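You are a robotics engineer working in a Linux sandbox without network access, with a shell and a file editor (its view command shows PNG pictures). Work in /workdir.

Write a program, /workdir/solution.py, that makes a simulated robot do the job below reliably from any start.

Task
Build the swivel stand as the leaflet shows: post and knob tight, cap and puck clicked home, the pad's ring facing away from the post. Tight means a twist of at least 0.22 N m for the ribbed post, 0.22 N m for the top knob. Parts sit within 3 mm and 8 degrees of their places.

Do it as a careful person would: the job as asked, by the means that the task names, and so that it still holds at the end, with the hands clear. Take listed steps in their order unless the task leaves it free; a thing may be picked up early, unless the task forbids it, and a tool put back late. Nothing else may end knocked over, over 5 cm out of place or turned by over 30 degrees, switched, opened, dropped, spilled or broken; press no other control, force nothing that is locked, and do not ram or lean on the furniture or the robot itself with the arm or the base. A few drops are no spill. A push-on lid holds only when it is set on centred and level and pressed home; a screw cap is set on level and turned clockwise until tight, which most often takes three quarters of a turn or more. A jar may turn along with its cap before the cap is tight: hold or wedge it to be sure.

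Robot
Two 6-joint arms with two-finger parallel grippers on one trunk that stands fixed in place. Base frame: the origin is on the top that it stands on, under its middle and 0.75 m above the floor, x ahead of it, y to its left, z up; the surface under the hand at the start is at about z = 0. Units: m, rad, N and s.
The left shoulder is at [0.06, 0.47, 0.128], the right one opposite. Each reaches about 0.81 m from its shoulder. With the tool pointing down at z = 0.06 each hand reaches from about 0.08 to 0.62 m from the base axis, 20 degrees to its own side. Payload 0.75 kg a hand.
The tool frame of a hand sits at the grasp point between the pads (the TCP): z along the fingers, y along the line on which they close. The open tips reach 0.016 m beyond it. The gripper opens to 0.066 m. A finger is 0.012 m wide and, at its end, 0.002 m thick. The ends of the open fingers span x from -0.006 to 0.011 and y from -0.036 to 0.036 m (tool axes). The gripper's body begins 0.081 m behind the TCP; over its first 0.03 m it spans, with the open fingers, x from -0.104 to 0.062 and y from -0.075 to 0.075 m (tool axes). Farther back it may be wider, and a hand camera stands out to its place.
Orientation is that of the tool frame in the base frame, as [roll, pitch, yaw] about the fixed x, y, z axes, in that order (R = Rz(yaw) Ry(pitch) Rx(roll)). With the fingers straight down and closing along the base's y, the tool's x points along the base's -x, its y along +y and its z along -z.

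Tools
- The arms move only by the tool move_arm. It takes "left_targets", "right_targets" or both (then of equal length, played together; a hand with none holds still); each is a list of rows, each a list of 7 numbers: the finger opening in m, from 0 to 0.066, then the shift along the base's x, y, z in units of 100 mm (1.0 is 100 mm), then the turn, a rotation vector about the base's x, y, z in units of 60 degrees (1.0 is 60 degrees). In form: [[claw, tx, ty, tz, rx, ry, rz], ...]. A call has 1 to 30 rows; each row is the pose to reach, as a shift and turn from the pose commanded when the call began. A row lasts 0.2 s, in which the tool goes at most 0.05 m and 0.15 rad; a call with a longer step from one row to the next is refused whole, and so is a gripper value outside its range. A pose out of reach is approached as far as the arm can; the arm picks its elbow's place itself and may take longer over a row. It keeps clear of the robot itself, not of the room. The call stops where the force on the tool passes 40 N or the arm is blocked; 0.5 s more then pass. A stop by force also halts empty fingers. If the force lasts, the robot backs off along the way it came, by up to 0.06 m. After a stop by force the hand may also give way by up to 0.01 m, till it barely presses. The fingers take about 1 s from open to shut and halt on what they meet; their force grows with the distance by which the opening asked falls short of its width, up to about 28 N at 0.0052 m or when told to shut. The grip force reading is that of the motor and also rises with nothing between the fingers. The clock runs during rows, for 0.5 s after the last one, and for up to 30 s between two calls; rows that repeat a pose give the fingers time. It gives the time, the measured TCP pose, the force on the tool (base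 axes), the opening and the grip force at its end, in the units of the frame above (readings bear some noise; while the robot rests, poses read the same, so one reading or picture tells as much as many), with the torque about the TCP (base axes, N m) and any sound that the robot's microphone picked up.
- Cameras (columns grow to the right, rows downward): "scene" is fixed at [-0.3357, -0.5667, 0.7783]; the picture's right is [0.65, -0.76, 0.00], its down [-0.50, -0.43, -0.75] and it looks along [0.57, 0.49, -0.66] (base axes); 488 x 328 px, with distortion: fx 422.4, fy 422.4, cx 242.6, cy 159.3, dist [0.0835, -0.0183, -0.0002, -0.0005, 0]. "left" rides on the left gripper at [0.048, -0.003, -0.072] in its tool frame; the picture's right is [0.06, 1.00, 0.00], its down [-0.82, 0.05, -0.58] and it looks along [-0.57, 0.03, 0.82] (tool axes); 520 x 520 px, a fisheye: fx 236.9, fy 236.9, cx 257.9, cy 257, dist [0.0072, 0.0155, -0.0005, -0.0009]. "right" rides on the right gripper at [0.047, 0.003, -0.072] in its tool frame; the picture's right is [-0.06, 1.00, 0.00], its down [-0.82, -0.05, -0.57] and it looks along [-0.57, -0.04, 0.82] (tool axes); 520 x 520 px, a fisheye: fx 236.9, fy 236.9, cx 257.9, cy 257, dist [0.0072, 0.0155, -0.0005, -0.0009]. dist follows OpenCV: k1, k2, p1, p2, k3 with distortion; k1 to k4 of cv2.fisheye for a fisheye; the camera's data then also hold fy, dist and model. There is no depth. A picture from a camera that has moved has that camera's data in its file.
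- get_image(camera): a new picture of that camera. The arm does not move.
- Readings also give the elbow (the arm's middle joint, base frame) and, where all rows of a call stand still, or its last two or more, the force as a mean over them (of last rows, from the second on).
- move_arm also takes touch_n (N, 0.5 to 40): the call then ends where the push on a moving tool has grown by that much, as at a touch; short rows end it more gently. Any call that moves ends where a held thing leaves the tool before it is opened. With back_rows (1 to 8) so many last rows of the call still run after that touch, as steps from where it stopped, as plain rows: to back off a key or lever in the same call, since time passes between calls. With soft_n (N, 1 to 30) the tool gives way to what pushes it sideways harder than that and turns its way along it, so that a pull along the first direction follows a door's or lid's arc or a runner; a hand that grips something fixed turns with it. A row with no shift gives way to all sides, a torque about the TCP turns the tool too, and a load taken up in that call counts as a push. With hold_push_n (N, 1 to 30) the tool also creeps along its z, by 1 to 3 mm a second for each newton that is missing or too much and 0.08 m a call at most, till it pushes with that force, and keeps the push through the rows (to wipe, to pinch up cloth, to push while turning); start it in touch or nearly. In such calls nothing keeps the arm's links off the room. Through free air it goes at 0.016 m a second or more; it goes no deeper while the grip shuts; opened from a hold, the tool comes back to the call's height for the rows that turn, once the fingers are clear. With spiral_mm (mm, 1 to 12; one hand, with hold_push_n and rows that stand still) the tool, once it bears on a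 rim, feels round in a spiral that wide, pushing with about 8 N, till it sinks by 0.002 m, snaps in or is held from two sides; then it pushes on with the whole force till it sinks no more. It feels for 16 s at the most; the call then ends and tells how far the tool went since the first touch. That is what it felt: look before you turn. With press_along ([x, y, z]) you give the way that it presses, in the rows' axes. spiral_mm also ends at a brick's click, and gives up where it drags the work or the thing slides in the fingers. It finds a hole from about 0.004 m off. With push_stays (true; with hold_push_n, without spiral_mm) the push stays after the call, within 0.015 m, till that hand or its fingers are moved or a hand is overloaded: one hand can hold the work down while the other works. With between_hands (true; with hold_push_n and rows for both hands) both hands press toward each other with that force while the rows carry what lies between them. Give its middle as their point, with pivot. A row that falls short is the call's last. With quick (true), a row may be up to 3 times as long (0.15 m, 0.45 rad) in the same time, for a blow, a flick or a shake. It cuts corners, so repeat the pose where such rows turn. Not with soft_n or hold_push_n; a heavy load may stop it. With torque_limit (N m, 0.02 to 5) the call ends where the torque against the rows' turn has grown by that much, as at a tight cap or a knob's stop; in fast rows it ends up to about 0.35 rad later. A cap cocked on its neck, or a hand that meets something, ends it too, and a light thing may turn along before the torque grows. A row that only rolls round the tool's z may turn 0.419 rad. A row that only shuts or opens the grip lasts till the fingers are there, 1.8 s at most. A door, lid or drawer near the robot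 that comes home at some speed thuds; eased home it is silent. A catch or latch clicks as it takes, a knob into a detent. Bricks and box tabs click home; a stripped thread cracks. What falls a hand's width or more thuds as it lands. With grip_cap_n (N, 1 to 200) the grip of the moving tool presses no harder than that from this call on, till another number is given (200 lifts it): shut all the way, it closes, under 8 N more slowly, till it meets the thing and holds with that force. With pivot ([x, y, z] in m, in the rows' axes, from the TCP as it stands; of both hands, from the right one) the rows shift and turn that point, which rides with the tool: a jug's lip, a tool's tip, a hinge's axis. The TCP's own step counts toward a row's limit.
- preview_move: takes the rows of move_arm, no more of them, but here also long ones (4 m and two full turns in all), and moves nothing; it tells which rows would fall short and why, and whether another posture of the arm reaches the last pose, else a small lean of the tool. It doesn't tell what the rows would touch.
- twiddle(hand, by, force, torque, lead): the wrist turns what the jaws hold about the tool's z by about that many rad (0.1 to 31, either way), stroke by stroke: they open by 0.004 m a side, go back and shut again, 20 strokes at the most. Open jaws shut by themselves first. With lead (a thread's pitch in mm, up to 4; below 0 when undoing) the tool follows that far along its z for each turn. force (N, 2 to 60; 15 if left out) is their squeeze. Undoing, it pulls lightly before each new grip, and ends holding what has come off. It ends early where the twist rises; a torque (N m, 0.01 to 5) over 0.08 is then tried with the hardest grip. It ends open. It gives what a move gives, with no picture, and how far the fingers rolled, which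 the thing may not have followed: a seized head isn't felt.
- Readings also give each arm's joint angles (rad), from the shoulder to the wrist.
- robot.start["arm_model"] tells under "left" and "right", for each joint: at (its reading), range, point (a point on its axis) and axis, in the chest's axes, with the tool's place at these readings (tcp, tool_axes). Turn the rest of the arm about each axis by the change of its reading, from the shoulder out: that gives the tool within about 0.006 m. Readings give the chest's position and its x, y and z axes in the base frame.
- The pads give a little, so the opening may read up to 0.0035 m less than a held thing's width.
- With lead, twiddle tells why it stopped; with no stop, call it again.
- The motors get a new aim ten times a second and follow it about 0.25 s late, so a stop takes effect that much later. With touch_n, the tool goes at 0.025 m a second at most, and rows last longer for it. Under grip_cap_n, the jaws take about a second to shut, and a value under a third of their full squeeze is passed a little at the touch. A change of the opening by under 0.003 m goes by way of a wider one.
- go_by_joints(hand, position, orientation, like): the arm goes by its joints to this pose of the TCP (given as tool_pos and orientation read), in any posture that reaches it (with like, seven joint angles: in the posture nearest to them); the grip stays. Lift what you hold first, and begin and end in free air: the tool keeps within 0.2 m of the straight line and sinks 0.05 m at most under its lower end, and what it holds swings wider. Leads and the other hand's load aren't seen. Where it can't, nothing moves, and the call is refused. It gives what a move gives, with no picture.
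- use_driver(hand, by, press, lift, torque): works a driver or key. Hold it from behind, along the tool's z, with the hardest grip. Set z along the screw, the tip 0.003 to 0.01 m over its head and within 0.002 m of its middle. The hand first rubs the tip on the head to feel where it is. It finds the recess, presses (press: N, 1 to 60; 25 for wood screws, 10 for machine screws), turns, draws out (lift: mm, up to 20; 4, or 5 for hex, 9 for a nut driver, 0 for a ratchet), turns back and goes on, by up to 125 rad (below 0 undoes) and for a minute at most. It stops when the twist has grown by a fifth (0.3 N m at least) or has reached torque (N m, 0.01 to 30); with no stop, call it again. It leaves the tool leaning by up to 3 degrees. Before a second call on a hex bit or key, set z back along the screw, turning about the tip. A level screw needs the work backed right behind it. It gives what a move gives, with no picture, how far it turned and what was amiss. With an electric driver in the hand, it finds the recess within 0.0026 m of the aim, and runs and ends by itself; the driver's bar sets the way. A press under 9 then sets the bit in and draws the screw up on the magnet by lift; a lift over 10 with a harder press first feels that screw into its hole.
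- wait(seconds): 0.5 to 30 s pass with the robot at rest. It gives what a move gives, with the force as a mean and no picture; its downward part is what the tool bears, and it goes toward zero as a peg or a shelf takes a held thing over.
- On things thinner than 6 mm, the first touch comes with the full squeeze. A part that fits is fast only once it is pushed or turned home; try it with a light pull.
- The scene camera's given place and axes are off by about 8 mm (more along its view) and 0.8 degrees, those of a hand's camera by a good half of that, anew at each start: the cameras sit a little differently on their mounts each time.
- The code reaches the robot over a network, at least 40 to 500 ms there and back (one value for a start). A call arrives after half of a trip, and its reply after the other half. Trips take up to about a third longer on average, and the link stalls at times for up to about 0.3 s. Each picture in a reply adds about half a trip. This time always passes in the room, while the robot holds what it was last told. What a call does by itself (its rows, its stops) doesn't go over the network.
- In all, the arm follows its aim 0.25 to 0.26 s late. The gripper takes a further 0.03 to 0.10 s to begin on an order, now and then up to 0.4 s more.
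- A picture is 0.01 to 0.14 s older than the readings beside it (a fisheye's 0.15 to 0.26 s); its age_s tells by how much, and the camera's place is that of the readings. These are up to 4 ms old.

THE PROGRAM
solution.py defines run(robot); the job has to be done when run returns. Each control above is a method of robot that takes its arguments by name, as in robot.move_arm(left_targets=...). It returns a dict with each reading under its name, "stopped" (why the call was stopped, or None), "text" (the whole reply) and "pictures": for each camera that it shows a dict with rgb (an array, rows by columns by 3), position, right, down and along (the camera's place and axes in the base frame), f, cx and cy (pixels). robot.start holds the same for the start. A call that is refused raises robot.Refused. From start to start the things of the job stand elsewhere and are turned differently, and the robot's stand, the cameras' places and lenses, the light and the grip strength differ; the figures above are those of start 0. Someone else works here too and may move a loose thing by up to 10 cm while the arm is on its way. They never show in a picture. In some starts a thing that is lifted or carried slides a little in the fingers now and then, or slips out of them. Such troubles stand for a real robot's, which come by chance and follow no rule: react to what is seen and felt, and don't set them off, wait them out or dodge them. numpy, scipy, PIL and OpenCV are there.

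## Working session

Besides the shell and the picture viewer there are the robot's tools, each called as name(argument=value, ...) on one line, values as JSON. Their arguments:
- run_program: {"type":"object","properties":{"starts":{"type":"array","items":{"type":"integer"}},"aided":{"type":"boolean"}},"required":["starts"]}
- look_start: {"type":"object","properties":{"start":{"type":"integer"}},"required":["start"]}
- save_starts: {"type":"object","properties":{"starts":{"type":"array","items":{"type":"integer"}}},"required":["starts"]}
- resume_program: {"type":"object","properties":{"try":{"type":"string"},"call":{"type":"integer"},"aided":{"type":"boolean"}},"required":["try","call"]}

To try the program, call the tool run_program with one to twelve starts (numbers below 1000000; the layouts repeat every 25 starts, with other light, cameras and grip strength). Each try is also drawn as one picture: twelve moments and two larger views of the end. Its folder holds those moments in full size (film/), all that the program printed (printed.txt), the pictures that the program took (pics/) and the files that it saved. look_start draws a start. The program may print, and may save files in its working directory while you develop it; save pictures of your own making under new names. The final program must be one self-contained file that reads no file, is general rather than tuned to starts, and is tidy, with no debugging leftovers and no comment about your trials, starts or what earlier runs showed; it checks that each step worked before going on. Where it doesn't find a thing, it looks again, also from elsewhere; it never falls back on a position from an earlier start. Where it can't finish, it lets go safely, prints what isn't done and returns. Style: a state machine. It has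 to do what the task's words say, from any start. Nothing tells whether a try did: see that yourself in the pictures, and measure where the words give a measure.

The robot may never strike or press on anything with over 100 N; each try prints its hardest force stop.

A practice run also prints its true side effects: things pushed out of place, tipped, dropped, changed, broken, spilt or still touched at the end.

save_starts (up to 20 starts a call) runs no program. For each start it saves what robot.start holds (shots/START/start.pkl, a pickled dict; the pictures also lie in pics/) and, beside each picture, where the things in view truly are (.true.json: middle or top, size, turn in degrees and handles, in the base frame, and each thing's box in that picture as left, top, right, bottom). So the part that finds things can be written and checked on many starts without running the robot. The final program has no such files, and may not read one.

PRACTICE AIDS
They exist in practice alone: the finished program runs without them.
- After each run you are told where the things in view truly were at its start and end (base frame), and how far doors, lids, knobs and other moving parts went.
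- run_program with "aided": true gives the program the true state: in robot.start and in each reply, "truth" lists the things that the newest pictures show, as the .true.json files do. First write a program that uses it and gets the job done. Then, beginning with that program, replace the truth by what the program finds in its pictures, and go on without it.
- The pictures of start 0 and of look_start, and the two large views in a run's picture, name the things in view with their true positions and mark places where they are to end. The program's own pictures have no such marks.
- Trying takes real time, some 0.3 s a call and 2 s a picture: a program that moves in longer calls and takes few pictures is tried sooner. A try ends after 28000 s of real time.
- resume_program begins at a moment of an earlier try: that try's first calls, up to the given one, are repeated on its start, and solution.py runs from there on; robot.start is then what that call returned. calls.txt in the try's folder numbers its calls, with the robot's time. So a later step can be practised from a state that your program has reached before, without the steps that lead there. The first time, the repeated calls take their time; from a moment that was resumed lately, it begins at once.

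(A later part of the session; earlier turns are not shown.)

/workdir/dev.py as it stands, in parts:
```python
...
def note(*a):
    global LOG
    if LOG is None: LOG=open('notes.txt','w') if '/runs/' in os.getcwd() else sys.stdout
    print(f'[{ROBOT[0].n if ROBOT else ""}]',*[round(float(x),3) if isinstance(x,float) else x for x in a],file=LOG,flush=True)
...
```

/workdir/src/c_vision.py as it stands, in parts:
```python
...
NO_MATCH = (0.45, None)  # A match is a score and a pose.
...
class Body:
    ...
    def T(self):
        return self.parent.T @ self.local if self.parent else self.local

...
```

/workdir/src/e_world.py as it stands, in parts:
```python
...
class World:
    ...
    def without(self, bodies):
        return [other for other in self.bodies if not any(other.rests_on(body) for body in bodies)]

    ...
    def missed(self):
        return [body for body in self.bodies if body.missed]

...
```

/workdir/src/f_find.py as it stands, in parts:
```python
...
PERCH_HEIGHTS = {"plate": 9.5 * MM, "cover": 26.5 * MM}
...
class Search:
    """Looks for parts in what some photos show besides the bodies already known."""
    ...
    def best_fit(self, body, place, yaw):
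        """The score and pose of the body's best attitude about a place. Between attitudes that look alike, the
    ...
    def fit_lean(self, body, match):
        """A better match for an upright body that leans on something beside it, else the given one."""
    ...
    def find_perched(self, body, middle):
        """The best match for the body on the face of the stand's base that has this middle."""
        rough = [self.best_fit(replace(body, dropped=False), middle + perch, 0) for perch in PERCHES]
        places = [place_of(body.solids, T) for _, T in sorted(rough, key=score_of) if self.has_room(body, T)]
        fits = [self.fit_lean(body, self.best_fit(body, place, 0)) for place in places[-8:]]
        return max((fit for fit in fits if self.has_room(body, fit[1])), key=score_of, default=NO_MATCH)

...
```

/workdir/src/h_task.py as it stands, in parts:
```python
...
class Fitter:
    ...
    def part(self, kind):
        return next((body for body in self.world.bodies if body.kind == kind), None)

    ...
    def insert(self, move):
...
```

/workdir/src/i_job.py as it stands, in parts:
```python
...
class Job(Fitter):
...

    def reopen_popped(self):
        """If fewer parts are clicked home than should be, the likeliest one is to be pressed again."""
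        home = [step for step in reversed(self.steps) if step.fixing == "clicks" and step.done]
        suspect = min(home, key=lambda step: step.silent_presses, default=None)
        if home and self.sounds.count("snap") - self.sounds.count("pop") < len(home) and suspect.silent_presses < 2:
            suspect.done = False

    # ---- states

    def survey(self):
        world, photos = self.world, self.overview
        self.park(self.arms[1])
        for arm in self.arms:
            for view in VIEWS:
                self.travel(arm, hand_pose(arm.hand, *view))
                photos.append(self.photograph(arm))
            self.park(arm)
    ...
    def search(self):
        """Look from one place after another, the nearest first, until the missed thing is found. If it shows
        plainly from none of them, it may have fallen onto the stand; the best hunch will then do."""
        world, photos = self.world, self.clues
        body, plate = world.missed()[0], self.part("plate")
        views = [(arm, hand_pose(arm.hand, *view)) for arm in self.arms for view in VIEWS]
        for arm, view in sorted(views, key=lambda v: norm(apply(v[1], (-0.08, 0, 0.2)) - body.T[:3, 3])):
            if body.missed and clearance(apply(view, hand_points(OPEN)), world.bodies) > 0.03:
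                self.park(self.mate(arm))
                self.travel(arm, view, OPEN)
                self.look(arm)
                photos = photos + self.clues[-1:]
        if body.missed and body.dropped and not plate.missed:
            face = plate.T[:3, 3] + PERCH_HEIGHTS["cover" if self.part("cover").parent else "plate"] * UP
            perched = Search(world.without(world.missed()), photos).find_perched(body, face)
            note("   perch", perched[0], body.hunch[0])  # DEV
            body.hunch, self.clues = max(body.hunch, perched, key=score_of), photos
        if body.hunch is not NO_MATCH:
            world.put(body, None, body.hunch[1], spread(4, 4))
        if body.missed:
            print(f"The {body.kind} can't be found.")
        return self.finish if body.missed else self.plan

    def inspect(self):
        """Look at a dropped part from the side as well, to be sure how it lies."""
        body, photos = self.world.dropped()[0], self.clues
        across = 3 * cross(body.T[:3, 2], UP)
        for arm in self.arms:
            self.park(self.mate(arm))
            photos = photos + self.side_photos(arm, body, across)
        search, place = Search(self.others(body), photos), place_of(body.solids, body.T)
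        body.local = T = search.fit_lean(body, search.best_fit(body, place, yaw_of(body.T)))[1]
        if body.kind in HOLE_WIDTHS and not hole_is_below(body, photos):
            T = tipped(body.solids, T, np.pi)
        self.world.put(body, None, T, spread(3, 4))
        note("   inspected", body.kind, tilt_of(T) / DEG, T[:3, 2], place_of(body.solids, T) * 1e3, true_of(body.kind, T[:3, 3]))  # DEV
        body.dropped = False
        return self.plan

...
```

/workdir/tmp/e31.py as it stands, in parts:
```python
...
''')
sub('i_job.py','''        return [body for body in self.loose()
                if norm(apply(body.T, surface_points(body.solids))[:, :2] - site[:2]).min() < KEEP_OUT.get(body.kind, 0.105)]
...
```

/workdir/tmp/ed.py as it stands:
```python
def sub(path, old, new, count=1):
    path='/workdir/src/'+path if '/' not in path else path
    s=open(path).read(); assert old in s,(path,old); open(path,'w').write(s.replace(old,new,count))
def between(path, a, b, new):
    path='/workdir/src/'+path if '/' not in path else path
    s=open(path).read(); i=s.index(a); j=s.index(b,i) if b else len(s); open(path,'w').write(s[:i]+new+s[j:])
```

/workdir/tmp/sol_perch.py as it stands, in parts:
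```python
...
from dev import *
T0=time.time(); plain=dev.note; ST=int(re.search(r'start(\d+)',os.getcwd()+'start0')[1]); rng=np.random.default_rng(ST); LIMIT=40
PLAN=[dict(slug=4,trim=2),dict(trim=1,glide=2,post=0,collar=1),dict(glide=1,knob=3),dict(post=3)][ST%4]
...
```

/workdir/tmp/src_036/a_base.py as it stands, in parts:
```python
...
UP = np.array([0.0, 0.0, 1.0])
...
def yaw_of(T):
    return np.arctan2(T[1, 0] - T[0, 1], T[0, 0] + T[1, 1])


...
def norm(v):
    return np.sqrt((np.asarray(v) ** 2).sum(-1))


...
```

```bash
cd /workdir && export OPENBLAS_NUM_THREADS=1 && python - <<'E'
import sys; sys.path.insert(0,'tmp')
from ed import *
sub('i_job.py','''    # ---- states
''','''    def seek_on_stand(self, body, photos):
        """The best match for a dropped part on the stand's base."""
        world, plate = self.world, self.part("plate")
        if plate.missed or not body.dropped:
            return NO_MATCH
        face = plate.T[:3, 3] + PERCH_HEIGHTS["cover" if self.part("cover").parent else "plate"] * UP
        match = Search(world.without(world.missed() + [body]), photos).find_perched(body, face)  # DEV
        note("   perch", match[0], body.hunch[0])  # DEV
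        return match  # DEV
        return Search(world.without(world.missed() + [body]), photos).find_perched(body, face)

    # ---- states
''')
between('i_job.py','''        world, photos = self.world, self.clues
''','''        views = [(arm''','''        world, body, photos = self.world, self.world.missed()[0], self.clues
''')
between('i_job.py','''        if body.missed and body.dropped and not plate.missed:''','''        if body.hunch is not NO_MATCH''','''        if body.missed:
            body.hunch, self.clues = max(body.hunch, self.seek_on_stand(body, photos), key=score_of), photos
''')
sub('i_job.py','''        body.local = T = search.fit_lean(body, search.best_fit(body, place, yaw_of(body.T)))[1]
''','''        matches = [search.fit_lean(body, search.best_fit(body, place, yaw_of(body.T)))]
        if norm(place - self.part("plate").T[:3, 3]) < 0.11:
            matches.append(self.seek_on_stand(body, photos))
        note("   matches", [m[0] for m in matches])  # DEV
        body.local = T = max((match for match in matches if match is not NO_MATCH), key=score_of)[1]
''')
E
sed -n '/def search/,/def plan(/p' src/i_job.py; cat dev.py | head -80
```

```text
    def search(self):
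        """Look from one place after another, the nearest first, until the missed thing is found. If it shows
        plainly from none of them, it may have fallen onto the stand; the best hunch will then do."""
        world, body, photos = self.world, self.world.missed()[0], self.clues
        views = [(arm, hand_pose(arm.hand, *view)) for arm in self.arms for view in VIEWS]
        for arm, view in sorted(views, key=lambda v: norm(apply(v[1], (-0.08, 0, 0.2)) - body.T[:3, 3])):
            if body.missed and clearance(apply(view, hand_points(OPEN)), world.bodies) > 0.03:
                self.park(self.mate(arm))
                self.travel(arm, view, OPEN)
                self.look(arm)
                photos = photos + self.clues[-1:]
        if body.missed:
            body.hunch, self.clues = max(body.hunch, self.seek_on_stand(body, photos), key=score_of), photos
        if body.hunch is not NO_MATCH:
            world.put(body, None, body.hunch[1], spread(4, 4))
        if body.missed:
            print(f"The {body.kind} can't be found.")
        return self.finish if body.missed else self.plan

    def inspect(self):
        """Look at a dropped part from the side as well, to be sure how it lies."""
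        body, photos = self.world.dropped()[0], self.clues
        across = 3 * cross(body.T[:3, 2], UP)
        for arm in self.arms:
            self.park(self.mate(arm))
            photos = photos + self.side_photos(arm, body, across)
        search, place = Search(self.others(body), photos), place_of(body.solids, body.T)
        matches = [search.fit_lean(body, search.best_fit(body, place, yaw_of(body.T)))]
        if norm(place - self.part("plate").T[:3, 3]) < 0.11:
            matches.append(self.seek_on_stand(body, photos))
        note("   matches", [m[0] for m in matches])  # DEV
        body.local = T = max((match for match in matches if match is not NO_MATCH), key=score_of)[1]
        if body.kind in HOLE_WIDTHS and not hole_is_below(body, photos):
            T = tipped(body.solids, T, np.pi)
        self.world.put(body, None, T, spread(3, 4))
        note("   inspected", body.kind, tilt_of(T) / DEG, T[:3, 2], place_of(body.solids, T) * 1e3, true_of(body.kind, T[:3, 3]))  # DEV
        body.dropped = False
        return self.plan

    def plan(self):
import glob,pickle,sys,time
for f in sorted(glob.glob('/workdir/src/*.py')): exec(compile(open(f).read(),f,'exec'))
np.set_printoptions(precision=2,suppress=True,linewidth=200)
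def readpose(r,h): return pose(r[h+'_tool_pos'],Rotation.from_euler('xyz',r[h+'_orientation']).as_matrix())
def campose(p): 
    U,_,V=np.linalg.svd(np.stack([p['right'],p['down'],p['along']],1)); return pose(p['position'],U@V)
def sheet(ims,cols,path='/workdir/tmp/a.png'):
    ims=list(ims)
    while len(ims)%cols: ims.append(np.zeros_like(ims[0]))
    cv2.imwrite(path,np.vstack([np.hstack(ims[i:i+cols]) for i in range(0,len(ims),cols)]))
def overlay(rgb,lens,cam,E,k=2,gamma=0.6):
    im=cv2.resize((255*(rgb[...,::-1]/255.)**gamma).astype(np.uint8),None,fx=k,fy=k,interpolation=cv2.INTER_CUBIC)
    for b,e in E.items():
        u=lens.project(apply(inverse(cam)@b.T,e.points)); r=e.errors(cam,b.T)
        for (x,y),v in zip((u+.5)*k-.5,r): cv2.circle(im,(int(x*16),int(y*16)),16,(0,255,0) if abs(v)<.6 else (0,255,255) if abs(v)<1.2 else (0,0,255),-1,cv2.LINE_AA,4)
    return im
def crop_overlay(rgb,lens,cam,E,b,n=400,pad=12):
    u=lens.project(apply(inverse(cam)@b.T,E[b].points)) if len(E[b].points) else lens.project(apply(inverse(cam)@b.T,np.zeros((1,3))))
    c=(u.max(0)+u.min(0))/2; h=(u.max(0)-u.min(0)).max()/2+pad; k=n/2/h
    M=np.array([[k,0,n/2-k*c[0]],[0,k,n/2-k*c[1]]])
    im=cv2.warpAffine((255*(rgb[...,::-1]/255.)**.6).astype(np.uint8),M,(n,n),flags=cv2.INTER_CUBIC)
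    for bb,e in E.items():
        u=lens.project(apply(inverse(cam)@bb.T,e.points)); r=e.errors(cam,bb.T)
        for (x,y),v in zip(u*k+M[:,2],r): cv2.circle(im,(int(x*16),int(y*16)),18,(0,255,0) if abs(v)<.6 else (0,255,255) if abs(v)<1.2 else (0,0,255),-1,cv2.LINE_AA,4)
    return im[::-1,::-1].copy()
MOVES=[]
def trace_move(arm,start,goal,heading,run,free):
    MOVES.append(dict(h=arm.hand,start=start,goal=goal,heading=heading,run=run,free=free,q=arm.q,aim=arm.aim.copy(),bias=arm.bias.copy(),slack=arm.slack.copy(),F=np.r_[arm.reply[arm.hand+'_force'],arm.reply[arm.hand+'_torque']],t=arm.reply['clock']))
class Rec:
    "records every call, so that a try can be replayed offline"
    def __init__(s,robot,n=0):
        s.r=robot; s.start=robot.start; s.Refused=robot.Refused; s.n=n; s.f=open('rec.pkl','wb'); s.truth=robot.start.get('truth'); s.dump('start',{},robot.start)
    def dump(s,name,kw,r):
        r=dict(r); r['pictures']={c:{**p,'rgb':cv2.imencode('.png',p['rgb'])[1]} for c,p in (r.get('pictures') or {}).items()}
        pickle.dump((s.n,name,kw,r),s.f); s.f.flush()
    def __getattr__(s,name):
        if name.startswith('_') or name in('r',): raise AttributeError(name)
        def call(**kw):
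            r=getattr(s.r,name)(**kw); s.n+=1; s.dump(name,kw,r)
            if r.get('truth'): s.truth=r['truth']
            for line in r['text'].split('\n'):
                if name!='get_image' and not re.match(r'(clock|left_|right_|chest|stops so far|(left|right) joints allow)',line): note('      TEXT',line[:200])
            return r
        return call
    def __getstate__(s): return {'n':s.n}
    def __setstate__(s,d): s.__dict__.update(d)
def load_rec(d):
    f=open(d+'/rec.pkl','rb'); out=[]
    while True:
        try: out.append(pickle.load(f))
        except Exception: return out
def decoded(r):
    r=dict(r); r['pictures']={c:{**p,'rgb':cv2.imdecode(p['rgb'],1)} for c,p in r['pictures'].items()}; return r
class Replay:
    Refused=KeyError
    def __init__(s,d,n=None):
        s.L=load_rec(d); s.start=decoded(s.L[0][3]); s.n0=s.L[0][0]; s.n=s.n0 if n is None else n
    def __getattr__(s,name):
        if name.startswith('_') or name=='L': raise AttributeError(name)
        def call(**kw):
            s.n+=1; n,nm,k,r=s.L[s.n-s.n0]; assert nm==name,(n,nm,name); return decoded(r)
        return call
def trace_photo(*a): pass
NAMES={'round base plate':'plate','steel slug':'slug','base cover':'cover','silver trim ring':'trim','white glide ring':'glide','two armed collar':'collar','pinned link':'link','pad socket':'socket','ring marked pad':'pad','watch cradle':'cradle','ribbed post':'post','top knob':'knob','red pin cap':'cap','white watch puck':'puck'}
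def truth_bodies(T):
    B=[]
    for t in T:
        if t['name'] not in NAMES: continue
        k=NAMES[t['name']]; R=rz(t['yaw']*DEG); B.append(Body(k,SHAPES[k],pose(np.r_[t['centre'][:2],t['foot_top_z'][0]]+R[:,0]*{'collar':-0.0155,'link':0.0445}.get(k,0),R)))
    return B
def survey_of(d,n=16):
    R=Replay(d); A={h:Arm(R,h) for h in HANDS}; P=[]
    for k,name,kw,r in R.L:
        if name=='get_image' and len(P)<n: R.n=k-1; P.append(A[kw['camera']].photograph())
    import json
    return World(list(A.values())),P,truth_bodies(json.load(open(f'/workdir/shots/{int(d.split("start")[-1])%25}/pics/000_scene.true.json'))['things'])
import os,re
LOG=None
def note(*a):
    global LOG
```

```bash
cd /workdir && export OPENBLAS_NUM_THREADS=1 && (timeout 500 python tmp/mock2.py runs/030_start145 > tmp/m1.txt 2>&1 & CHAOS=1 timeout 500 python tmp/mock2.py runs/030_start145 > tmp/m2.txt 2>&1; wait); tail -n 5 tmp/m1.txt; tail -n 12 tmp/m2.txt; cat tmp/x7.py
```

```text
145 cpu 27 sim 927 [ 0.21 -0.01] plate>:l slug:l slug:l slug:r10 slug:l cover:l trim:l post:l The post is tight, with a twist of 0.50 N m. glide:r collar:r glide:r knob:l The knob is tight, with a twist of 0.50 N m. cradle:r10 link:r puck:r10 cap:r socket:r10 cap:r pad:r cap:r30 ok
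145 cpu 38 sim 1236 [ 0.21 -0.01] plate>:l slug:l slug:l slug:r10 slug:l cover:l <plate moved> !the plate is not where it was !the right arm stopped by chaos plate>:l trim:l post:l <puck moved> !the left arm stopped by chaos post:l The post is tight, with a twist of 0.50 N m. glide:r <socket moved> collar:r !the right arm stopped by chaos <plate moved> !the post is not where it was puck>:r10 !the right arm stopped by chaos puck>:r10 plate>:l glide:r <plate moved> !the post is not where it was <plate moved> plate>:r knob:l !the left arm stopped by chaos knob:l The knob is tight, with a twist of 0.50 N m. cradle:r10 link:r <plate moved> <puck moved> plate>:l puck:r10 <plate moved> !the cradle is not where it was plate>:l cap:r !the right arm stopped by chaos socket:r cap:r pad:r cap:r30 !the right arm stopped by chaos cap:r30 ok
import sys; sys.path.insert(0,'/workdir')
from dev import *
import dev,json
dev.checkpoint=lambda *a: None
class Pics:
    Refused=KeyError
    def __init__(s,d):
        s.start=pickle.load(open(f'shots/{d.split("start")[1]}/start.pkl','rb')); s.n=0; s.truth=None
        s.F=sorted((int(os.path.basename(f).split('_')[0]),f) for f in glob.glob(f'runs/{d}/pics/*.png'))[3:]
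        s.given={h:inverse(readpose(s.start,h))@campose(s.start['pictures'][h]) for h in HANDS}
    def go(s,J,n=None):
        s.n,s.f=next(x for x in s.F if x[0]>(s.n if n is None else n-1)); a=J.arms['right' in s.f]
        a.q=joints_for(a.hand,campose(json.load(open(s.f[:-3]+'json')))@inverse(s.given[a.hand])); a.T=a.true_pose(a.q); return a
    def get_image(s,camera): return {'pictures':{camera:{'rgb':cv2.imread(s.f)[...,::-1].copy()}}}
def survey(d):
    R=Pics(d); J=Job(R); J.travel=lambda *a: R.go(J); J.park=lambda a: setattr(a,'T',hand_pose(a.hand,*PARK)); J.survey(); del J.travel,J.park
    return J,R
if __name__=='__main__':
    J,R=survey(sys.argv[1])
    for b in J.world.bodies: print(b.kind,b.missed,(b.T[:2,3]*1e3).round(),round(yaw_of(b.T)/DEG),end='; ')
    b=J.part('link'); print(bool(J.plan_move(b,[b.T])))
```

```bash
cd /workdir && export OPENBLAS_NUM_THREADS=1 && ls runs | tail -60 | tr '\n' ' '; echo; for d in 035_start170 035_start171 035_start173 035_start174 035_start176 035_start177 035_start178 035_start179 035_start180 038_start184 038_start186 038_start188 038_start189; do echo $d; done | xargs -P2 -I{} sh -c 'python tmp/x7.py {} 2>&1 | tail -n 1 | grep -o "[a-z]* True \[" | tr "\n" " " | sed "s/^/{} missed: /"; echo {} done'
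```

```text
029_start139 029_start140 029_start141 029_start142 029_start143 029_start144 030_start145 030_start146 030_start147 030_start148 030_start149 030_start150 030_start151 030_start152 030_start153 030_start154 030_start155 030_start157 034_start156 034_start158 034_start159 034_start160 034_start161 034_start162 034_start163 034_start164 034_start165 034_start166 034_start167 034_start168 035_start169 035_start170 035_start171 035_start172 035_start173 035_start174 035_start175 035_start176 035_start177 035_start178 035_start179 035_start180 038_start181 038_start182 038_start183 038_start184 038_start185 038_start186 038_start187 038_start188 038_start189 038_start190 038_start191 038_start192 040_start1000 040_start1001 040_start1002 040_start1003 040_start1004 040_start1006 
035_start170 done
035_start171 done
035_start173 done
035_start174 done
035_start176 done
035_start177 done
035_start178 done
035_start179 done
035_start180 done
038_start184 done
038_start186 done
038_start188 done
038_start189 done
```

```bash
cd /workdir && export OPENBLAS_NUM_THREADS=1 && python tmp/x7.py 038_start189 2>&1 | tail -n 1; df -h . | tail -1; du -sh runs; sed -i 's/LIMIT=40/LIMIT=48/' tmp/sol_perch.py && cp tmp/sol_perch.py solution.py
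```

```text
leaflet False [612. 107.] -4; holder False [ 418. -345.] -90; plate False [316.  36.] 0; cover False [264. 357.] -13; collar False [ 398. -147.] 41; link False [ 276. -200.] 111; slug False [369. 297.] -4; slug False [400. 171.] 0; slug False [326. 217.] 0; slug False [ 123. -258.] 0; trim False [437. 247.] -11; glide False [461.  65.] 7; glide False [204.  75.] 0; puck False [232. 170.] 6; cap False [195. -59.] 0; knob False [ 519. -173.] 1; post False [432.  -2.] 5; cradle False [ 465. -238.] -2; socket False [ 253. -113.] 26; pad False [ 417. -345.] -90; True
/dev/vda        252G   28G   54G  35% /
23G	runs
```

run_program(starts=[1008,1009,1010,1012,1013,1014,1016,1018], aided=true)

```text
start 1008: the program ran to its end; ended at 621 s after 274 calls; force stops 0; side effects: sw slug2 on the floor; picture: runs/041_start1008/film.png
truly, at the start (base frame, m): round base plate middle [0.35, 0.058, 0.03], turned 113.0 degrees; steel slug middle [0.073, 0.246, 0.007], turned -16.0 degrees; steel slug middle [0.56, 0.247, 0.007], turned 147.0 degrees; steel slug middle [0.283, 0.185, 0.007], turned 175.0 degrees; steel slug middle [0.228, 0.231, 0.007], turned -142.0 degrees; base cover middle [0.332, 0.353, 0.017], turned -94.0 degrees; silver trim ring middle [0.506, 0.365, 0.004], turned 18.0 degrees; white glide ring middle [0.146, -0.325, 0.004], turned 42.0 degrees; white glide ring middle [0.222, -0.06, 0.004], turned -67.0 degrees; two armed collar middle [0.172, 0.134, 0.017], turned 176.0 degrees; pinned link middle [0.208, -0.195, 0.014], turned -121.0 degrees; pad socket middle [0.399, -0.23, 0.018], turned 179.0 degrees; ring marked pad middle [0.405, -0.343, 0.069], turned -90.0 degrees; watch cradle middle [0.326, -0.254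, 0.013], turned -99.0 degrees; ribbed post middle [0.341, 0.22, 0.043], turned -110.0 degrees; top knob middle [0.164, 0.035, 0.01], turned 110.0 degrees
truly, at the end (base frame, m): round base plate middle [0.209, -0.011, 0.03], turned 89.0 degrees; steel slug middle [0.073, 0.246, 0.007], turned -16.0 degrees; steel slug middle [0.56, 0.247, 0.007], turned 147.0 degrees; steel slug middle [0.228, 0.231, 0.007], turned -142.0 degrees; base cover middle [0.332, 0.353, 0.017], turned -94.0 degrees; silver trim ring middle [0.506, 0.365, 0.004], turned 18.0 degrees; white glide ring middle [0.146, -0.325, 0.004], turned 42.0 degrees; white glide ring middle [0.321, -0.155, 0.004], turned -85.0 degrees; two armed collar middle [0.173, 0.138, 0.017], turned 175.0 degrees; pinned link middle [0.208, -0.195, 0.014], turned -121.0 degrees; pad socket middle [0.399, -0.23, 0.018], turned 179.0 degrees; ring marked pad middle [0.405, -0.343, 0.069], turned -90.0 degrees; watch cradle middle [0.326, -0.254, 0.013], turned -99.0 degrees; ribbed post middle [0.341, 0.22, 0.043], turned -110.0 degrees; top knob middle [0.119, -0.189, 0.01], turned 110.0 degrees; red pin cap middle [0.338, -0.074, 0.006], turned -153.0 degrees
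next slug 1 {'slug': 1, 'slug 1*': 1} min 15

start 1009: the program ran to its end; ended at 316 s after 182 calls; force stops 0; side effects: none; picture: runs/041_start1009/film.png
truly, at the start (base frame, m): round base plate middle [0.299, 0.051, 0.03], turned -96.0 degrees; steel slug middle [0.057, 0.088, 0.007], turned 131.0 degrees; steel slug middle [0.171, 0.026, 0.007], turned -15.0 degrees; steel slug middle [0.123, 0.12, 0.007], turned -2.0 degrees; steel slug middle [0.447, 0.11, 0.007], turned -143.0 degrees; base cover middle [0.175, 0.309, 0.017], turned -18.0 degrees; silver trim ring middle [0.353, 0.193, 0.004], turned 37.0 degrees; white glide ring middle [0.196, -0.083, 0.004], turned 118.0 degrees; white glide ring middle [0.226, -0.178, 0.004], turned -16.0 degrees; two armed collar middle [0.543, -0.257, 0.017], turned 19.0 degrees; pinned link middle [0.365, -0.477, 0.014], turned 75.0 degrees; pad socket middle [0.399, -0.225, 0.018], turned 179.0 degrees; ring marked pad middle [0.405, -0.343, 0.069], turned -90.0 degrees; watch cradle middle [0.388, -0.105, 0.013], turned 142.0 degrees; ribbed post middle [0.34, 0.406, 0.043], turned 175.0 degrees; top knob middle [0.078, -0.14, 0.01], turned 165.0 degrees
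truly, at the end (base frame, m): round base plate middle [0.206, -0.009, 0.03], turned -106.0 degrees; steel slug middle [-0.016, 0.127, 0.007], turned 128.0 degrees; steel slug middle [0.258, 0.182, 0.007], turned 1.0 degrees; steel slug middle [0.188, 0.024, 0.015], turned 15.0 degrees; steel slug middle [0.447, 0.11, 0.007], turned -143.0 degrees; base cover middle [0.175, 0.309, 0.017], turned -18.0 degrees; silver trim ring middle [0.353, 0.193, 0.004], turned 37.0 degrees; white glide ring middle [0.254, -0.3, 0.004], turned 87.0 degrees; white glide ring middle [0.226, -0.178, 0.004], turned -16.0 degrees; two armed collar middle [0.543, -0.257, 0.017], turned 19.0 degrees; pinned link middle [0.365, -0.477, 0.014], turned 75.0 degrees; pad socket middle [0.399, -0.225, 0.018], turned 179.0 degrees; ring marked pad middle [0.405, -0.343, 0.069], turned -90.0 degrees; watch cradle middle [0.388, -0.105, 0.013], turned 142.0 degrees; ribbed post middle [0.34, 0.406, 0.043], turned 175.0 degrees; top knob middle [0.078, -0.14, 0.01], turned 165.0 degrees
next slug 2 {} min 11

start 1010: the program ran to its end; ended at 1658 s after 861 calls; force stops 0; side effects: sw knob is still touched; picture: runs/041_start1010/film.png
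truly, at the start (base frame, m): round base plate middle [0.303, 0.052, 0.03], turned -91.0 degrees; steel slug middle [0.122, 0.08, 0.007], turned -12.0 degrees; steel slug middle [0.378, 0.201, 0.007], turned 10.0 degrees; steel slug middle [0.263, -0.098, 0.007], turned 64.0 degrees; steel slug middle [0.419, 0.001, 0.007], turned 24.0 degrees; base cover middle [0.133, 0.266, 0.017], turned 175.0 degrees; silver trim ring middle [0.288, 0.204, 0.004], turned -109.0 degrees; white glide ring middle [0.185, 0.044, 0.004], turned 0.0 degrees; white glide ring middle [0.127, -0.3, 0.004], turned 6.0 degrees; two armed collar middle [0.133, -0.111, 0.017], turned -21.0 degrees; pinned link middle [0.224, -0.449, 0.014], turned 36.0 degrees; pad socket middle [0.458, -0.235, 0.018], turned -42.0 degrees; ring marked pad middle [0.405, -0.343, 0.069], turned -90.0 degrees; watch cradle middle [0.331, -0.497, 0.013], turned -100.0 degrees; ribbed post middle [0.393, 0.381, 0.043], turned -72.0 degrees; top knob middle [0.261, -0.286, 0.01], turned 29.0 degrees
truly, at the end (base frame, m): round base plate middle [0.203, -0.008, 0.03], turned -107.0 degrees; base cover middle [0.202, -0.008, 0.022], turned 176.0 degrees; silver trim ring middle [0.203, -0.008, 0.043], turned -133.0 degrees; white glide ring middle [0.202, -0.008, 0.091], turned -60.0 degrees; white glide ring middle [0.203, -0.008, 0.117], turned 3.0 degrees; two armed collar middle [0.204, 0.008, 0.112], turned 72.0 degrees; pinned link middle [0.224, -0.449, 0.014], turned 36.0 degrees; pad socket middle [0.458, -0.235, 0.018], turned -42.0 degrees; ring marked pad middle [0.405, -0.343, 0.069], turned -90.0 degrees; watch cradle middle [0.331, -0.497, 0.013], turned -100.0 degrees; ribbed post middle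 [0.203, -0.008, 0.09], turned -153.0 degrees; top knob middle [0.188, -0.241, 0.041], turned 62.0 degrees; red pin cap middle [0.384, -0.043, 0.006], turned 102.0 degrees; white watch puck middle [0.065, -0.209, 0.006], turned 75.0 degrees
The post is tight, with a twist of 0.63 N m.
enough
next knob {'glide': 1, 'lower glide ring*': 1, 'knob': 3, 'knob*': 3} min 46

start 1012: the program ran to its end; ended at 1457 s after 734 calls; force stops 0; side effects: none; picture: runs/041_start1012/film.png
truly, at the start (base frame, m): round base plate middle [0.363, -0.003, 0.03], turned 52.0 degrees; steel slug middle [0.318, 0.142, 0.007], turned -76.0 degrees; steel slug middle [0.158, 0.169, 0.007], turned 20.0 degrees; steel slug middle [0.118, 0.055, 0.007], turned 166.0 degrees; steel slug middle [0.438, 0.442, 0.007], turned 66.0 degrees; base cover middle [0.231, 0.386, 0.017], turned 161.0 degrees; silver trim ring middle [0.284, 0.254, 0.004], turned -49.0 degrees; white glide ring middle [0.197, 0.104, 0.004], turned -8.0 degrees; white glide ring middle [0.369, -0.147, 0.004], turned -57.0 degrees; two armed collar middle [0.164, -0.063, 0.017], turned 169.0 degrees; pinned link middle [0.165, -0.246, 0.014], turned 60.0 degrees; pad socket middle [0.32, -0.247, 0.018], turned 130.0 degrees; ring marked pad middle [0.405, -0.343, 0.069], turned -90.0 degrees; watch cradle middle [0.281, -0.353, 0.013], turned -119.0 degrees; ribbed post middle [0.384, 0.229, 0.043], turned 111.0 degrees; top knob middle [0.453, -0.136, 0.01], turned -172.0 degrees
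truly, at the end (base frame, m): round base plate middle [0.214, -0.021, 0.03], turned 75.0 degrees; steel slug middle [0.23, 0.017, 0.018], turned -96.0 degrees; steel slug middle [0.181, -0.041, 0.015], turned 158.0 degrees; steel slug middle [0.195, 0.012, 0.015], turned 147.0 degrees; steel slug middle [0.438, 0.442, 0.007], turned 66.0 degrees; base cover middle [0.231, 0.386, 0.017], turned 161.0 degrees; silver trim ring middle [0.284, 0.254, 0.004], turned -49.0 degrees; white glide ring middle [0.197, 0.104, 0.004], turned -8.0 degrees; white glide ring middle [0.369, -0.147, 0.004], turned -57.0 degrees; two armed collar middle [0.53, -0.469, 0.017], turned 90.0 degrees; pinned link middle [0.165, -0.246, 0.014], turned 60.0 degrees; pad socket middle [0.32, -0.247, 0.018], turned 130.0 degrees; ring marked pad middle [0.405, -0.343, 0.069], turned -90.0 degrees; watch cradle middle [0.281, -0.353, 0.013], turned -119.0 degrees; ribbed post middle [0.384, 0.229, 0.043], turned 111.0 degrees; top knob middle [0.453, -0.136, 0.01], turned -172.0 degrees
next slug 3 {'slug': 3, 'slug 1*': 1, 'slug 2*': 1, 'slug 3*': 1} min 38

start 1013: the program ran to its end; ended at 1609 s after 714 calls; force stops 0; side effects: sw glide0 is still touched; picture: runs/041_start1013/film.png
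truly, at the start (base frame, m): round base plate middle [0.256, 0.081, 0.03], turned 56.0 degrees; steel slug middle [0.264, 0.261, 0.007], turned -67.0 degrees; steel slug middle [0.325, -0.053, 0.007], turned -136.0 degrees; steel slug middle [0.37, 0.229, 0.007], turned -37.0 degrees; steel slug middle [0.41, -0.026, 0.007], turned -157.0 degrees; base cover middle [0.441, 0.434, 0.017], turned 118.0 degrees; silver trim ring middle [0.152, 0.305, 0.004], turned 84.0 degrees; white glide ring middle [0.494, -0.194, 0.004], turned 92.0 degrees; white glide ring middle [0.431, -0.143, 0.004], turned -99.0 degrees; two armed collar middle [0.309, -0.229, 0.017], turned 169.0 degrees; pinned link middle [0.584, -0.217, 0.014], turned 39.0 degrees; pad socket middle [0.514, -0.331, 0.018], turned -156.0 degrees; ring marked pad middle [0.405, -0.343, 0.069], turned -90.0 degrees; watch cradle middle [0.239, -0.364, 0.013], turned -35.0 degrees; ribbed post middle [0.082, 0.242, 0.043], turned 164.0 degrees; top knob middle [0.079, -0.121, 0.01], turned 4.0 degrees
truly, at the end (base frame, m): base cover middle [0.177, 0.012, 0.022], turned 44.0 degrees; white glide ring middle [0.438, -0.022, 0.024], turned -94.0 degrees; two armed collar middle [0.193, 0.011, 0.112], turned -13.0 degrees; pinned link middle [0.584, -0.217, 0.014], turned 39.0 degrees; pad socket middle [0.514, -0.331, 0.018], turned -156.0 degrees; ring marked pad middle [0.405, -0.343, 0.069], turned -90.0 degrees; watch cradle middle [0.239, -0.364, 0.013], turned -35.0 degrees; ribbed post middle [0.177, 0.012, 0.09], turned 145.0 degrees; top knob middle [0.079, -0.121, 0.01], turned 4.0 degrees; red pin cap middle [0.261, -0.071, 0.006], turned -91.0 degrees; white watch puck middle [0.188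, -0.131, 0.006], turned -75.0 degrees; swivel stand leaflet middle [0.586, 0.097, 0.133], turned -87.0 degrees
The post is tight, with a twist of 0.47 N m.
enough
next upper glide ring {'trim': 1, 'trim ring*': 1, 'glide': 2, 'lower glide ring*': 1, 'collar': 1, 'collar*': 1, 'upper glide ring*': 1} min 43

start 1014: the program ran to its end; ended at 1569 s after 737 calls; force stops 0; side effects: sw knob is still touched; picture: runs/041_start1014/film.png
truly, at the start (base frame, m): round base plate middle [0.305, 0.037, 0.03], turned -90.0 degrees; steel slug middle [0.389, 0.172, 0.007], turned 34.0 degrees; steel slug middle [0.315, 0.218, 0.007], turned 129.0 degrees; steel slug middle [0.221, 0.171, 0.007], turned -101.0 degrees; steel slug middle [0.358, 0.297, 0.007], turned -167.0 degrees; base cover middle [0.253, 0.358, 0.017], turned -1.0 degrees; silver trim ring middle [0.427, 0.248, 0.004], turned -101.0 degrees; white glide ring middle [0.45, 0.065, 0.004], turned -18.0 degrees; white glide ring middle [0.193, 0.076, 0.004], turned 12.0 degrees; two armed collar middle [0.397, -0.134, 0.017], turned 41.0 degrees; pinned link middle [0.28, -0.24, 0.014], turned 111.0 degrees; pad socket middle [0.241, -0.112, 0.018], turned -154.0 degrees; ring marked pad middle [0.405, -0.343, 0.069], turned -90.0 degrees; watch cradle middle [0.453, -0.237, 0.013], turned 59.0 degrees; ribbed post middle [0.42, -0.001, 0.043], turned 50.0 degrees; top knob middle [0.506, -0.172, 0.01], turned 157.0 degrees
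truly, at the end (base frame, m): round base plate middle [0.167, 0.014, 0.03], turned -106.0 degrees; base cover middle [0.167, 0.014, 0.022], turned -45.0 degrees; silver trim ring middle [0.167, 0.015, 0.043], turned -97.0 degrees; white glide ring middle [0.166, 0.014, 0.117], turned -31.0 degrees; two armed collar middle [0.182, 0.018, 0.112], turned 5.0 degrees; pinned link middle [0.28, -0.24, 0.014], turned 111.0 degrees; pad socket middle [0.241, -0.112, 0.018], turned -154.0 degrees; ring marked pad middle [0.405, -0.343, 0.069], turned -90.0 degrees; watch cradle middle [0.453, -0.237, 0.013], turned 59.0 degrees; ribbed post middle [0.167, 0.014, 0.09], turned 11.0 degrees; top knob middle [0.378, 0.13, 0.039], turned 171.0 degrees; red pin cap middle [0.139, -0.164, 0.006], turned 50.0 degrees; white watch puck middle [0.111, -0.257, 0.006], turned 58.0 degrees; swivel stand leaflet middle [0.601, 0.108, 0.133], turned -94.0 degrees; spare link middle [0.32, -0.785, 0.008], turned 4.0 degrees
The post is tight, with a twist of 0.33 N m.
enough
next knob {'glide': 1, 'lower glide ring*': 1, 'knob': 3, 'knob*': 3} min 42

start 1016: the program ran to its end; ended at 1163 s after 589 calls; force stops 0; side effects: none; picture: runs/041_start1016/film.png
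truly, at the start (base frame, m): round base plate middle [0.3, 0.029, 0.03], turned -84.0 degrees; steel slug middle [0.528, 0.293, 0.007], turned 140.0 degrees; steel slug middle [0.059, 0.278, 0.007], turned -169.0 degrees; steel slug middle [0.353, 0.182, 0.007], turned 167.0 degrees; steel slug middle [0.201, 0.144, 0.007], turned 74.0 degrees; base cover middle [0.354, 0.35, 0.017], turned -50.0 degrees; silver trim ring middle [0.423, 0.043, 0.004], turned 154.0 degrees; white glide ring middle [0.2, -0.095, 0.004], turned -7.0 degrees; white glide ring middle [0.302, -0.295, 0.004], turned 42.0 degrees; two armed collar middle [0.304, -0.175, 0.017], turned -86.0 degrees; pinned link middle [0.163, -0.186, 0.014], turned -2.0 degrees; pad socket middle [0.086, -0.232, 0.018], turned 78.0 degrees; ring marked pad middle [0.405, -0.343, 0.069], turned -90.0 degrees; watch cradle middle [0.343, -0.429, 0.013], turned 50.0 degrees; ribbed post middle [0.136, 0.12, 0.043], turned 123.0 degrees; top knob middle [0.42, -0.107, 0.01], turned 129.0 degrees
truly, at the end (base frame, m): round base plate middle [0.207, -0.011, 0.03], turned -105.0 degrees; steel slug middle [0.528, 0.293, 0.007], turned 140.0 degrees; steel slug middle [0.184, 0.021, 0.029], turned 135.0 degrees; steel slug middle [0.239, 0.008, 0.015], turned -44.0 degrees; base cover middle [0.354, 0.35, 0.017], turned -50.0 degrees; silver trim ring middle [0.423, 0.043, 0.004], turned 154.0 degrees; white glide ring middle [0.206, -0.256, 0.004], turned -14.0 degrees; white glide ring middle [0.302, -0.295, 0.004], turned 42.0 degrees; two armed collar middle [0.304, -0.175, 0.017], turned -86.0 degrees; pinned link middle [0.163, -0.186, 0.014], turned -2.0 degrees; pad socket middle [0.086, -0.232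, 0.018], turned 78.0 degrees; ring marked pad middle [0.405, -0.343, 0.069], turned -90.0 degrees; watch cradle middle [0.343, -0.429, 0.013], turned 50.0 degrees; ribbed post middle [0.136, 0.12, 0.043], turned 123.0 degrees; top knob middle [0.42, -0.107, 0.01], turned 129.0 degrees; red pin cap middle [0.323, -0.356, 0.006], turned -63.0 degrees
The slug can't be found.
next slug 3 {'slug': 3, 'slug 1*': 1, 'slug 2*': 1, 'slug 3*': 1} min 31

start 1018: the program ran to its end; ended at 1498 s after 798 calls; force stops 0; side effects: none; picture: runs/041_start1018/film.png
truly, at the start (base frame, m): round base plate middle [0.206, 0.024, 0.03], turned 175.0 degrees; steel slug middle [0.31, 0.147, 0.007], turned -62.0 degrees; steel slug middle [0.375, 0.05, 0.007], turned 99.0 degrees; steel slug middle [0.09, 0.069, 0.007], turned 7.0 degrees; steel slug middle [0.436, 0.038, 0.007], turned -24.0 degrees; base cover middle [0.222, 0.397, 0.017], turned -40.0 degrees; silver trim ring middle [0.221, 0.252, 0.004], turned -77.0 degrees; white glide ring middle [0.385, -0.233, 0.004], turned 99.0 degrees; white glide ring middle [0.2, -0.316, 0.004], turned -120.0 degrees; two armed collar middle [0.299, -0.477, 0.017], turned -78.0 degrees; pinned link middle [0.565, -0.304, 0.014], turned 82.0 degrees; pad socket middle [0.268, -0.274, 0.018], turned 26.0 degrees; ring marked pad middle [0.405, -0.343, 0.069], turned -90.0 degrees; watch cradle middle [0.446, -0.15, 0.013], turned -108.0 degrees; ribbed post middle [0.283, 0.204, 0.043], turned -11.0 degrees; top knob middle [0.168, -0.116, 0.01], turned 84.0 degrees
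truly, at the end (base frame, m): round base plate middle [0.237, -0.01, 0.03], turned 165.0 degrees; base cover middle [0.237, -0.01, 0.022], turned -87.0 degrees; silver trim ring middle [0.237, -0.01, 0.043], turned -116.0 degrees; white glide ring middle [0.385, -0.233, 0.004], turned 99.0 degrees; white glide ring middle [0.2, -0.316, 0.004], turned -120.0 degrees; two armed collar middle [0.299, -0.477, 0.017], turned -78.0 degrees; pinned link middle [0.565, -0.304, 0.014], turned 82.0 degrees; pad socket middle [0.268, -0.274, 0.018], turned 26.0 degrees; ring marked pad middle [0.405, -0.343, 0.069], turned -90.0 degrees; watch cradle middle [0.446, -0.15, 0.013], turned -108.0 degrees; ribbed post middle [0.275, 0.138, 0.02], turned 17.0 degrees; top knob middle [0.168, -0.116, 0.01], turned 84.0 degrees; red pin cap middle [0.32, -0.253, 0.006], turned 14.0 degrees; white watch puck middle [0.404, -0.061, 0.006], turned -158.0 degrees; spare link middle [0.32, -0.785, 0.008], turned 4.0 degrees; lead hank middle [0.461, -0.78, 0.011], turned -5.0 degrees
next post {} min 39
```

```bash
cd /workdir && cp tmp/final_036.py solution.py && ls runs/041_start1009 && cut -c1-220 runs/041_start1009/log.txt | tail -n 70
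```

```text
calls.txt
ck_118.pkl
ck_125.pkl
ck_129.pkl
ck_133.pkl
ck_137.pkl
ck_141.pkl
ck_145.pkl
ck_149.pkl
ck_153.pkl
ck_157.pkl
ck_161.pkl
ck_165.pkl
ck_169.pkl
ck_173.pkl
ck_177.pkl
ck_181.pkl
ck_41.pkl
ck_55.pkl
ck_72.pkl
ck_89.pkl
ck_97.pkl
film
film.png
looks.pkl
notes.txt
pics
printed.txt
rec.pkl
solution.pycut: runs/041_start1009/log.txt: No such file or directory
```

```bash
cd /workdir && grep -n "pick\|SETBACK\|inspected\|matches\|perch\|set down\|TRUE\|TEXT" runs/041_start1018/log.txt | cut -c1-230 | tail -n 70
```

```text
grep: runs/041_start1018/log.txt: No such file or directory
```

```bash
cd /workdir && cut -c1-220 runs/041_start1009/notes.txt | tail -n 75
```

```text
[123]       TEXT head pan, tilt: [-0.079, 1.098]
[125]    search [('slug', 0.98)]
[125]    TRUE slug False [-14.32 130.6   -0.  ] ([-0.016, 0.127, 0.007], [0.0, 0.014], 128.0, 0) [0.206, -0.009, 0.03]
[125] CHECKPOINT plan
[125] SETBACK the left arm finds no free way
[126]       TEXT head pan, tilt: [-0.079, 1.098]
[127]       TEXT head pan, tilt: [-0.079, 1.098]
[129]    TRUE slug False [-14.33 130.69  -0.  ] ([-0.016, 0.127, 0.007], [0.0, 0.014], 128.0, 0) [0.206, -0.009, 0.03]
[129] CHECKPOINT plan
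[129] SETBACK the left arm finds no free way
[130]       TEXT head pan, tilt: [-0.079, 1.098]
[131]       TEXT head pan, tilt: [-0.079, 1.098]
[133]    TRUE slug False [-14.34 130.71  -0.  ] ([-0.016, 0.127, 0.007], [0.0, 0.014], 128.0, 0) [0.206, -0.009, 0.03]
[133] CHECKPOINT plan
[133] SETBACK the left arm finds no free way
[134]       TEXT head pan, tilt: [-0.079, 1.098]
[135]       TEXT head pan, tilt: [-0.079, 1.098]
[137]    TRUE slug False [-14.36 130.76  -0.  ] ([-0.016, 0.127, 0.007], [0.0, 0.014], 128.0, 0) [0.206, -0.009, 0.03]
[137] CHECKPOINT plan
[137] SETBACK the left arm finds no free way
[138]       TEXT head pan, tilt: [-0.079, 1.098]
[139]       TEXT head pan, tilt: [-0.079, 1.098]
[141]    TRUE slug False [-14.36 130.77  -0.  ] ([-0.016, 0.127, 0.007], [0.0, 0.014], 128.0, 0) [0.206, -0.009, 0.03]
[141] CHECKPOINT plan
[141] SETBACK the left arm finds no free way
[142]       TEXT head pan, tilt: [-0.079, 1.098]
[143]       TEXT head pan, tilt: [-0.079, 1.098]
[145]    TRUE slug False [-14.36 130.76  -0.  ] ([-0.016, 0.127, 0.007], [0.0, 0.014], 128.0, 0) [0.206, -0.009, 0.03]
[145] CHECKPOINT plan
[145] SETBACK the left arm finds no free way
[146]       TEXT head pan, tilt: [-0.079, 1.098]
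[147]       TEXT head pan, tilt: [-0.079, 1.098]
[149]    TRUE slug False [-14.37 130.75  -0.  ] ([-0.016, 0.127, 0.007], [0.0, 0.014], 128.0, 0) [0.206, -0.009, 0.03]
[149] CHECKPOINT plan
[149] SETBACK the left arm finds no free way
[150]       TEXT head pan, tilt: [-0.079, 1.098]
[151]       TEXT head pan, tilt: [-0.079, 1.098]
[153]    TRUE slug False [-14.37 130.74  -0.  ] ([-0.016, 0.127, 0.007], [0.0, 0.014], 128.0, 0) [0.206, -0.009, 0.03]
[153] CHECKPOINT plan
[153] SETBACK the left arm finds no free way
[154]       TEXT head pan, tilt: [-0.079, 1.098]
[155]       TEXT head pan, tilt: [-0.079, 1.098]
[157]    TRUE slug False [-14.36 130.75  -0.  ] ([-0.016, 0.127, 0.007], [0.0, 0.014], 128.0, 0) [0.206, -0.009, 0.03]
[157] CHECKPOINT plan
[157] SETBACK the left arm finds no free way
[158]       TEXT head pan, tilt: [-0.079, 1.098]
[159]       TEXT head pan, tilt: [-0.079, 1.098]
[161]    TRUE slug False [-14.35 130.77  -0.  ] ([-0.016, 0.127, 0.007], [0.0, 0.014], 128.0, 0) [0.206, -0.009, 0.03]
[161] CHECKPOINT plan
[161] SETBACK the left arm finds no free way
[162]       TEXT head pan, tilt: [-0.079, 1.098]
[163]       TEXT head pan, tilt: [-0.079, 1.098]
[165]    TRUE slug False [-14.34 130.78  -0.  ] ([-0.016, 0.127, 0.007], [0.0, 0.014], 128.0, 0) [0.206, -0.009, 0.03]
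[165] CHECKPOINT plan
[165] SETBACK the left arm finds no free way
[166]       TEXT head pan, tilt: [-0.079, 1.098]
[167]       TEXT head pan, tilt: [-0.079, 1.098]
[169]    TRUE slug False [-14.34 130.77  -0.  ] ([-0.016, 0.127, 0.007], [0.0, 0.014], 128.0, 0) [0.206, -0.009, 0.03]
[169] CHECKPOINT plan
[169] SETBACK the left arm finds no free way
[170]       TEXT head pan, tilt: [-0.079, 1.098]
[171]       TEXT head pan, tilt: [-0.079, 1.098]
[173]    TRUE slug False [-14.33 130.76  -0.  ] ([-0.016, 0.127, 0.007], [0.0, 0.014], 128.0, 0) [0.206, -0.009, 0.03]
[173] CHECKPOINT plan
[173] SETBACK the left arm finds no free way
[174]       TEXT head pan, tilt: [-0.079, 1.098]
[175]       TEXT head pan, tilt: [-0.079, 1.098]
[177]    TRUE slug False [-14.33 130.76  -0.  ] ([-0.016, 0.127, 0.007], [0.0, 0.014], 128.0, 0) [0.206, -0.009, 0.03]
[177] CHECKPOINT plan
[177] SETBACK the left arm finds no free way
[178]       TEXT head pan, tilt: [-0.079, 1.098]
[179]       TEXT head pan, tilt: [-0.079, 1.098]
[181]    TRUE slug False [-14.33 130.76  -0.  ] ([-0.016, 0.127, 0.007], [0.0, 0.014], 128.0, 0) [0.206, -0.009, 0.03]
[181] CHECKPOINT plan
[182]       TEXT head pan, tilt: [-0.079, 1.098]
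```

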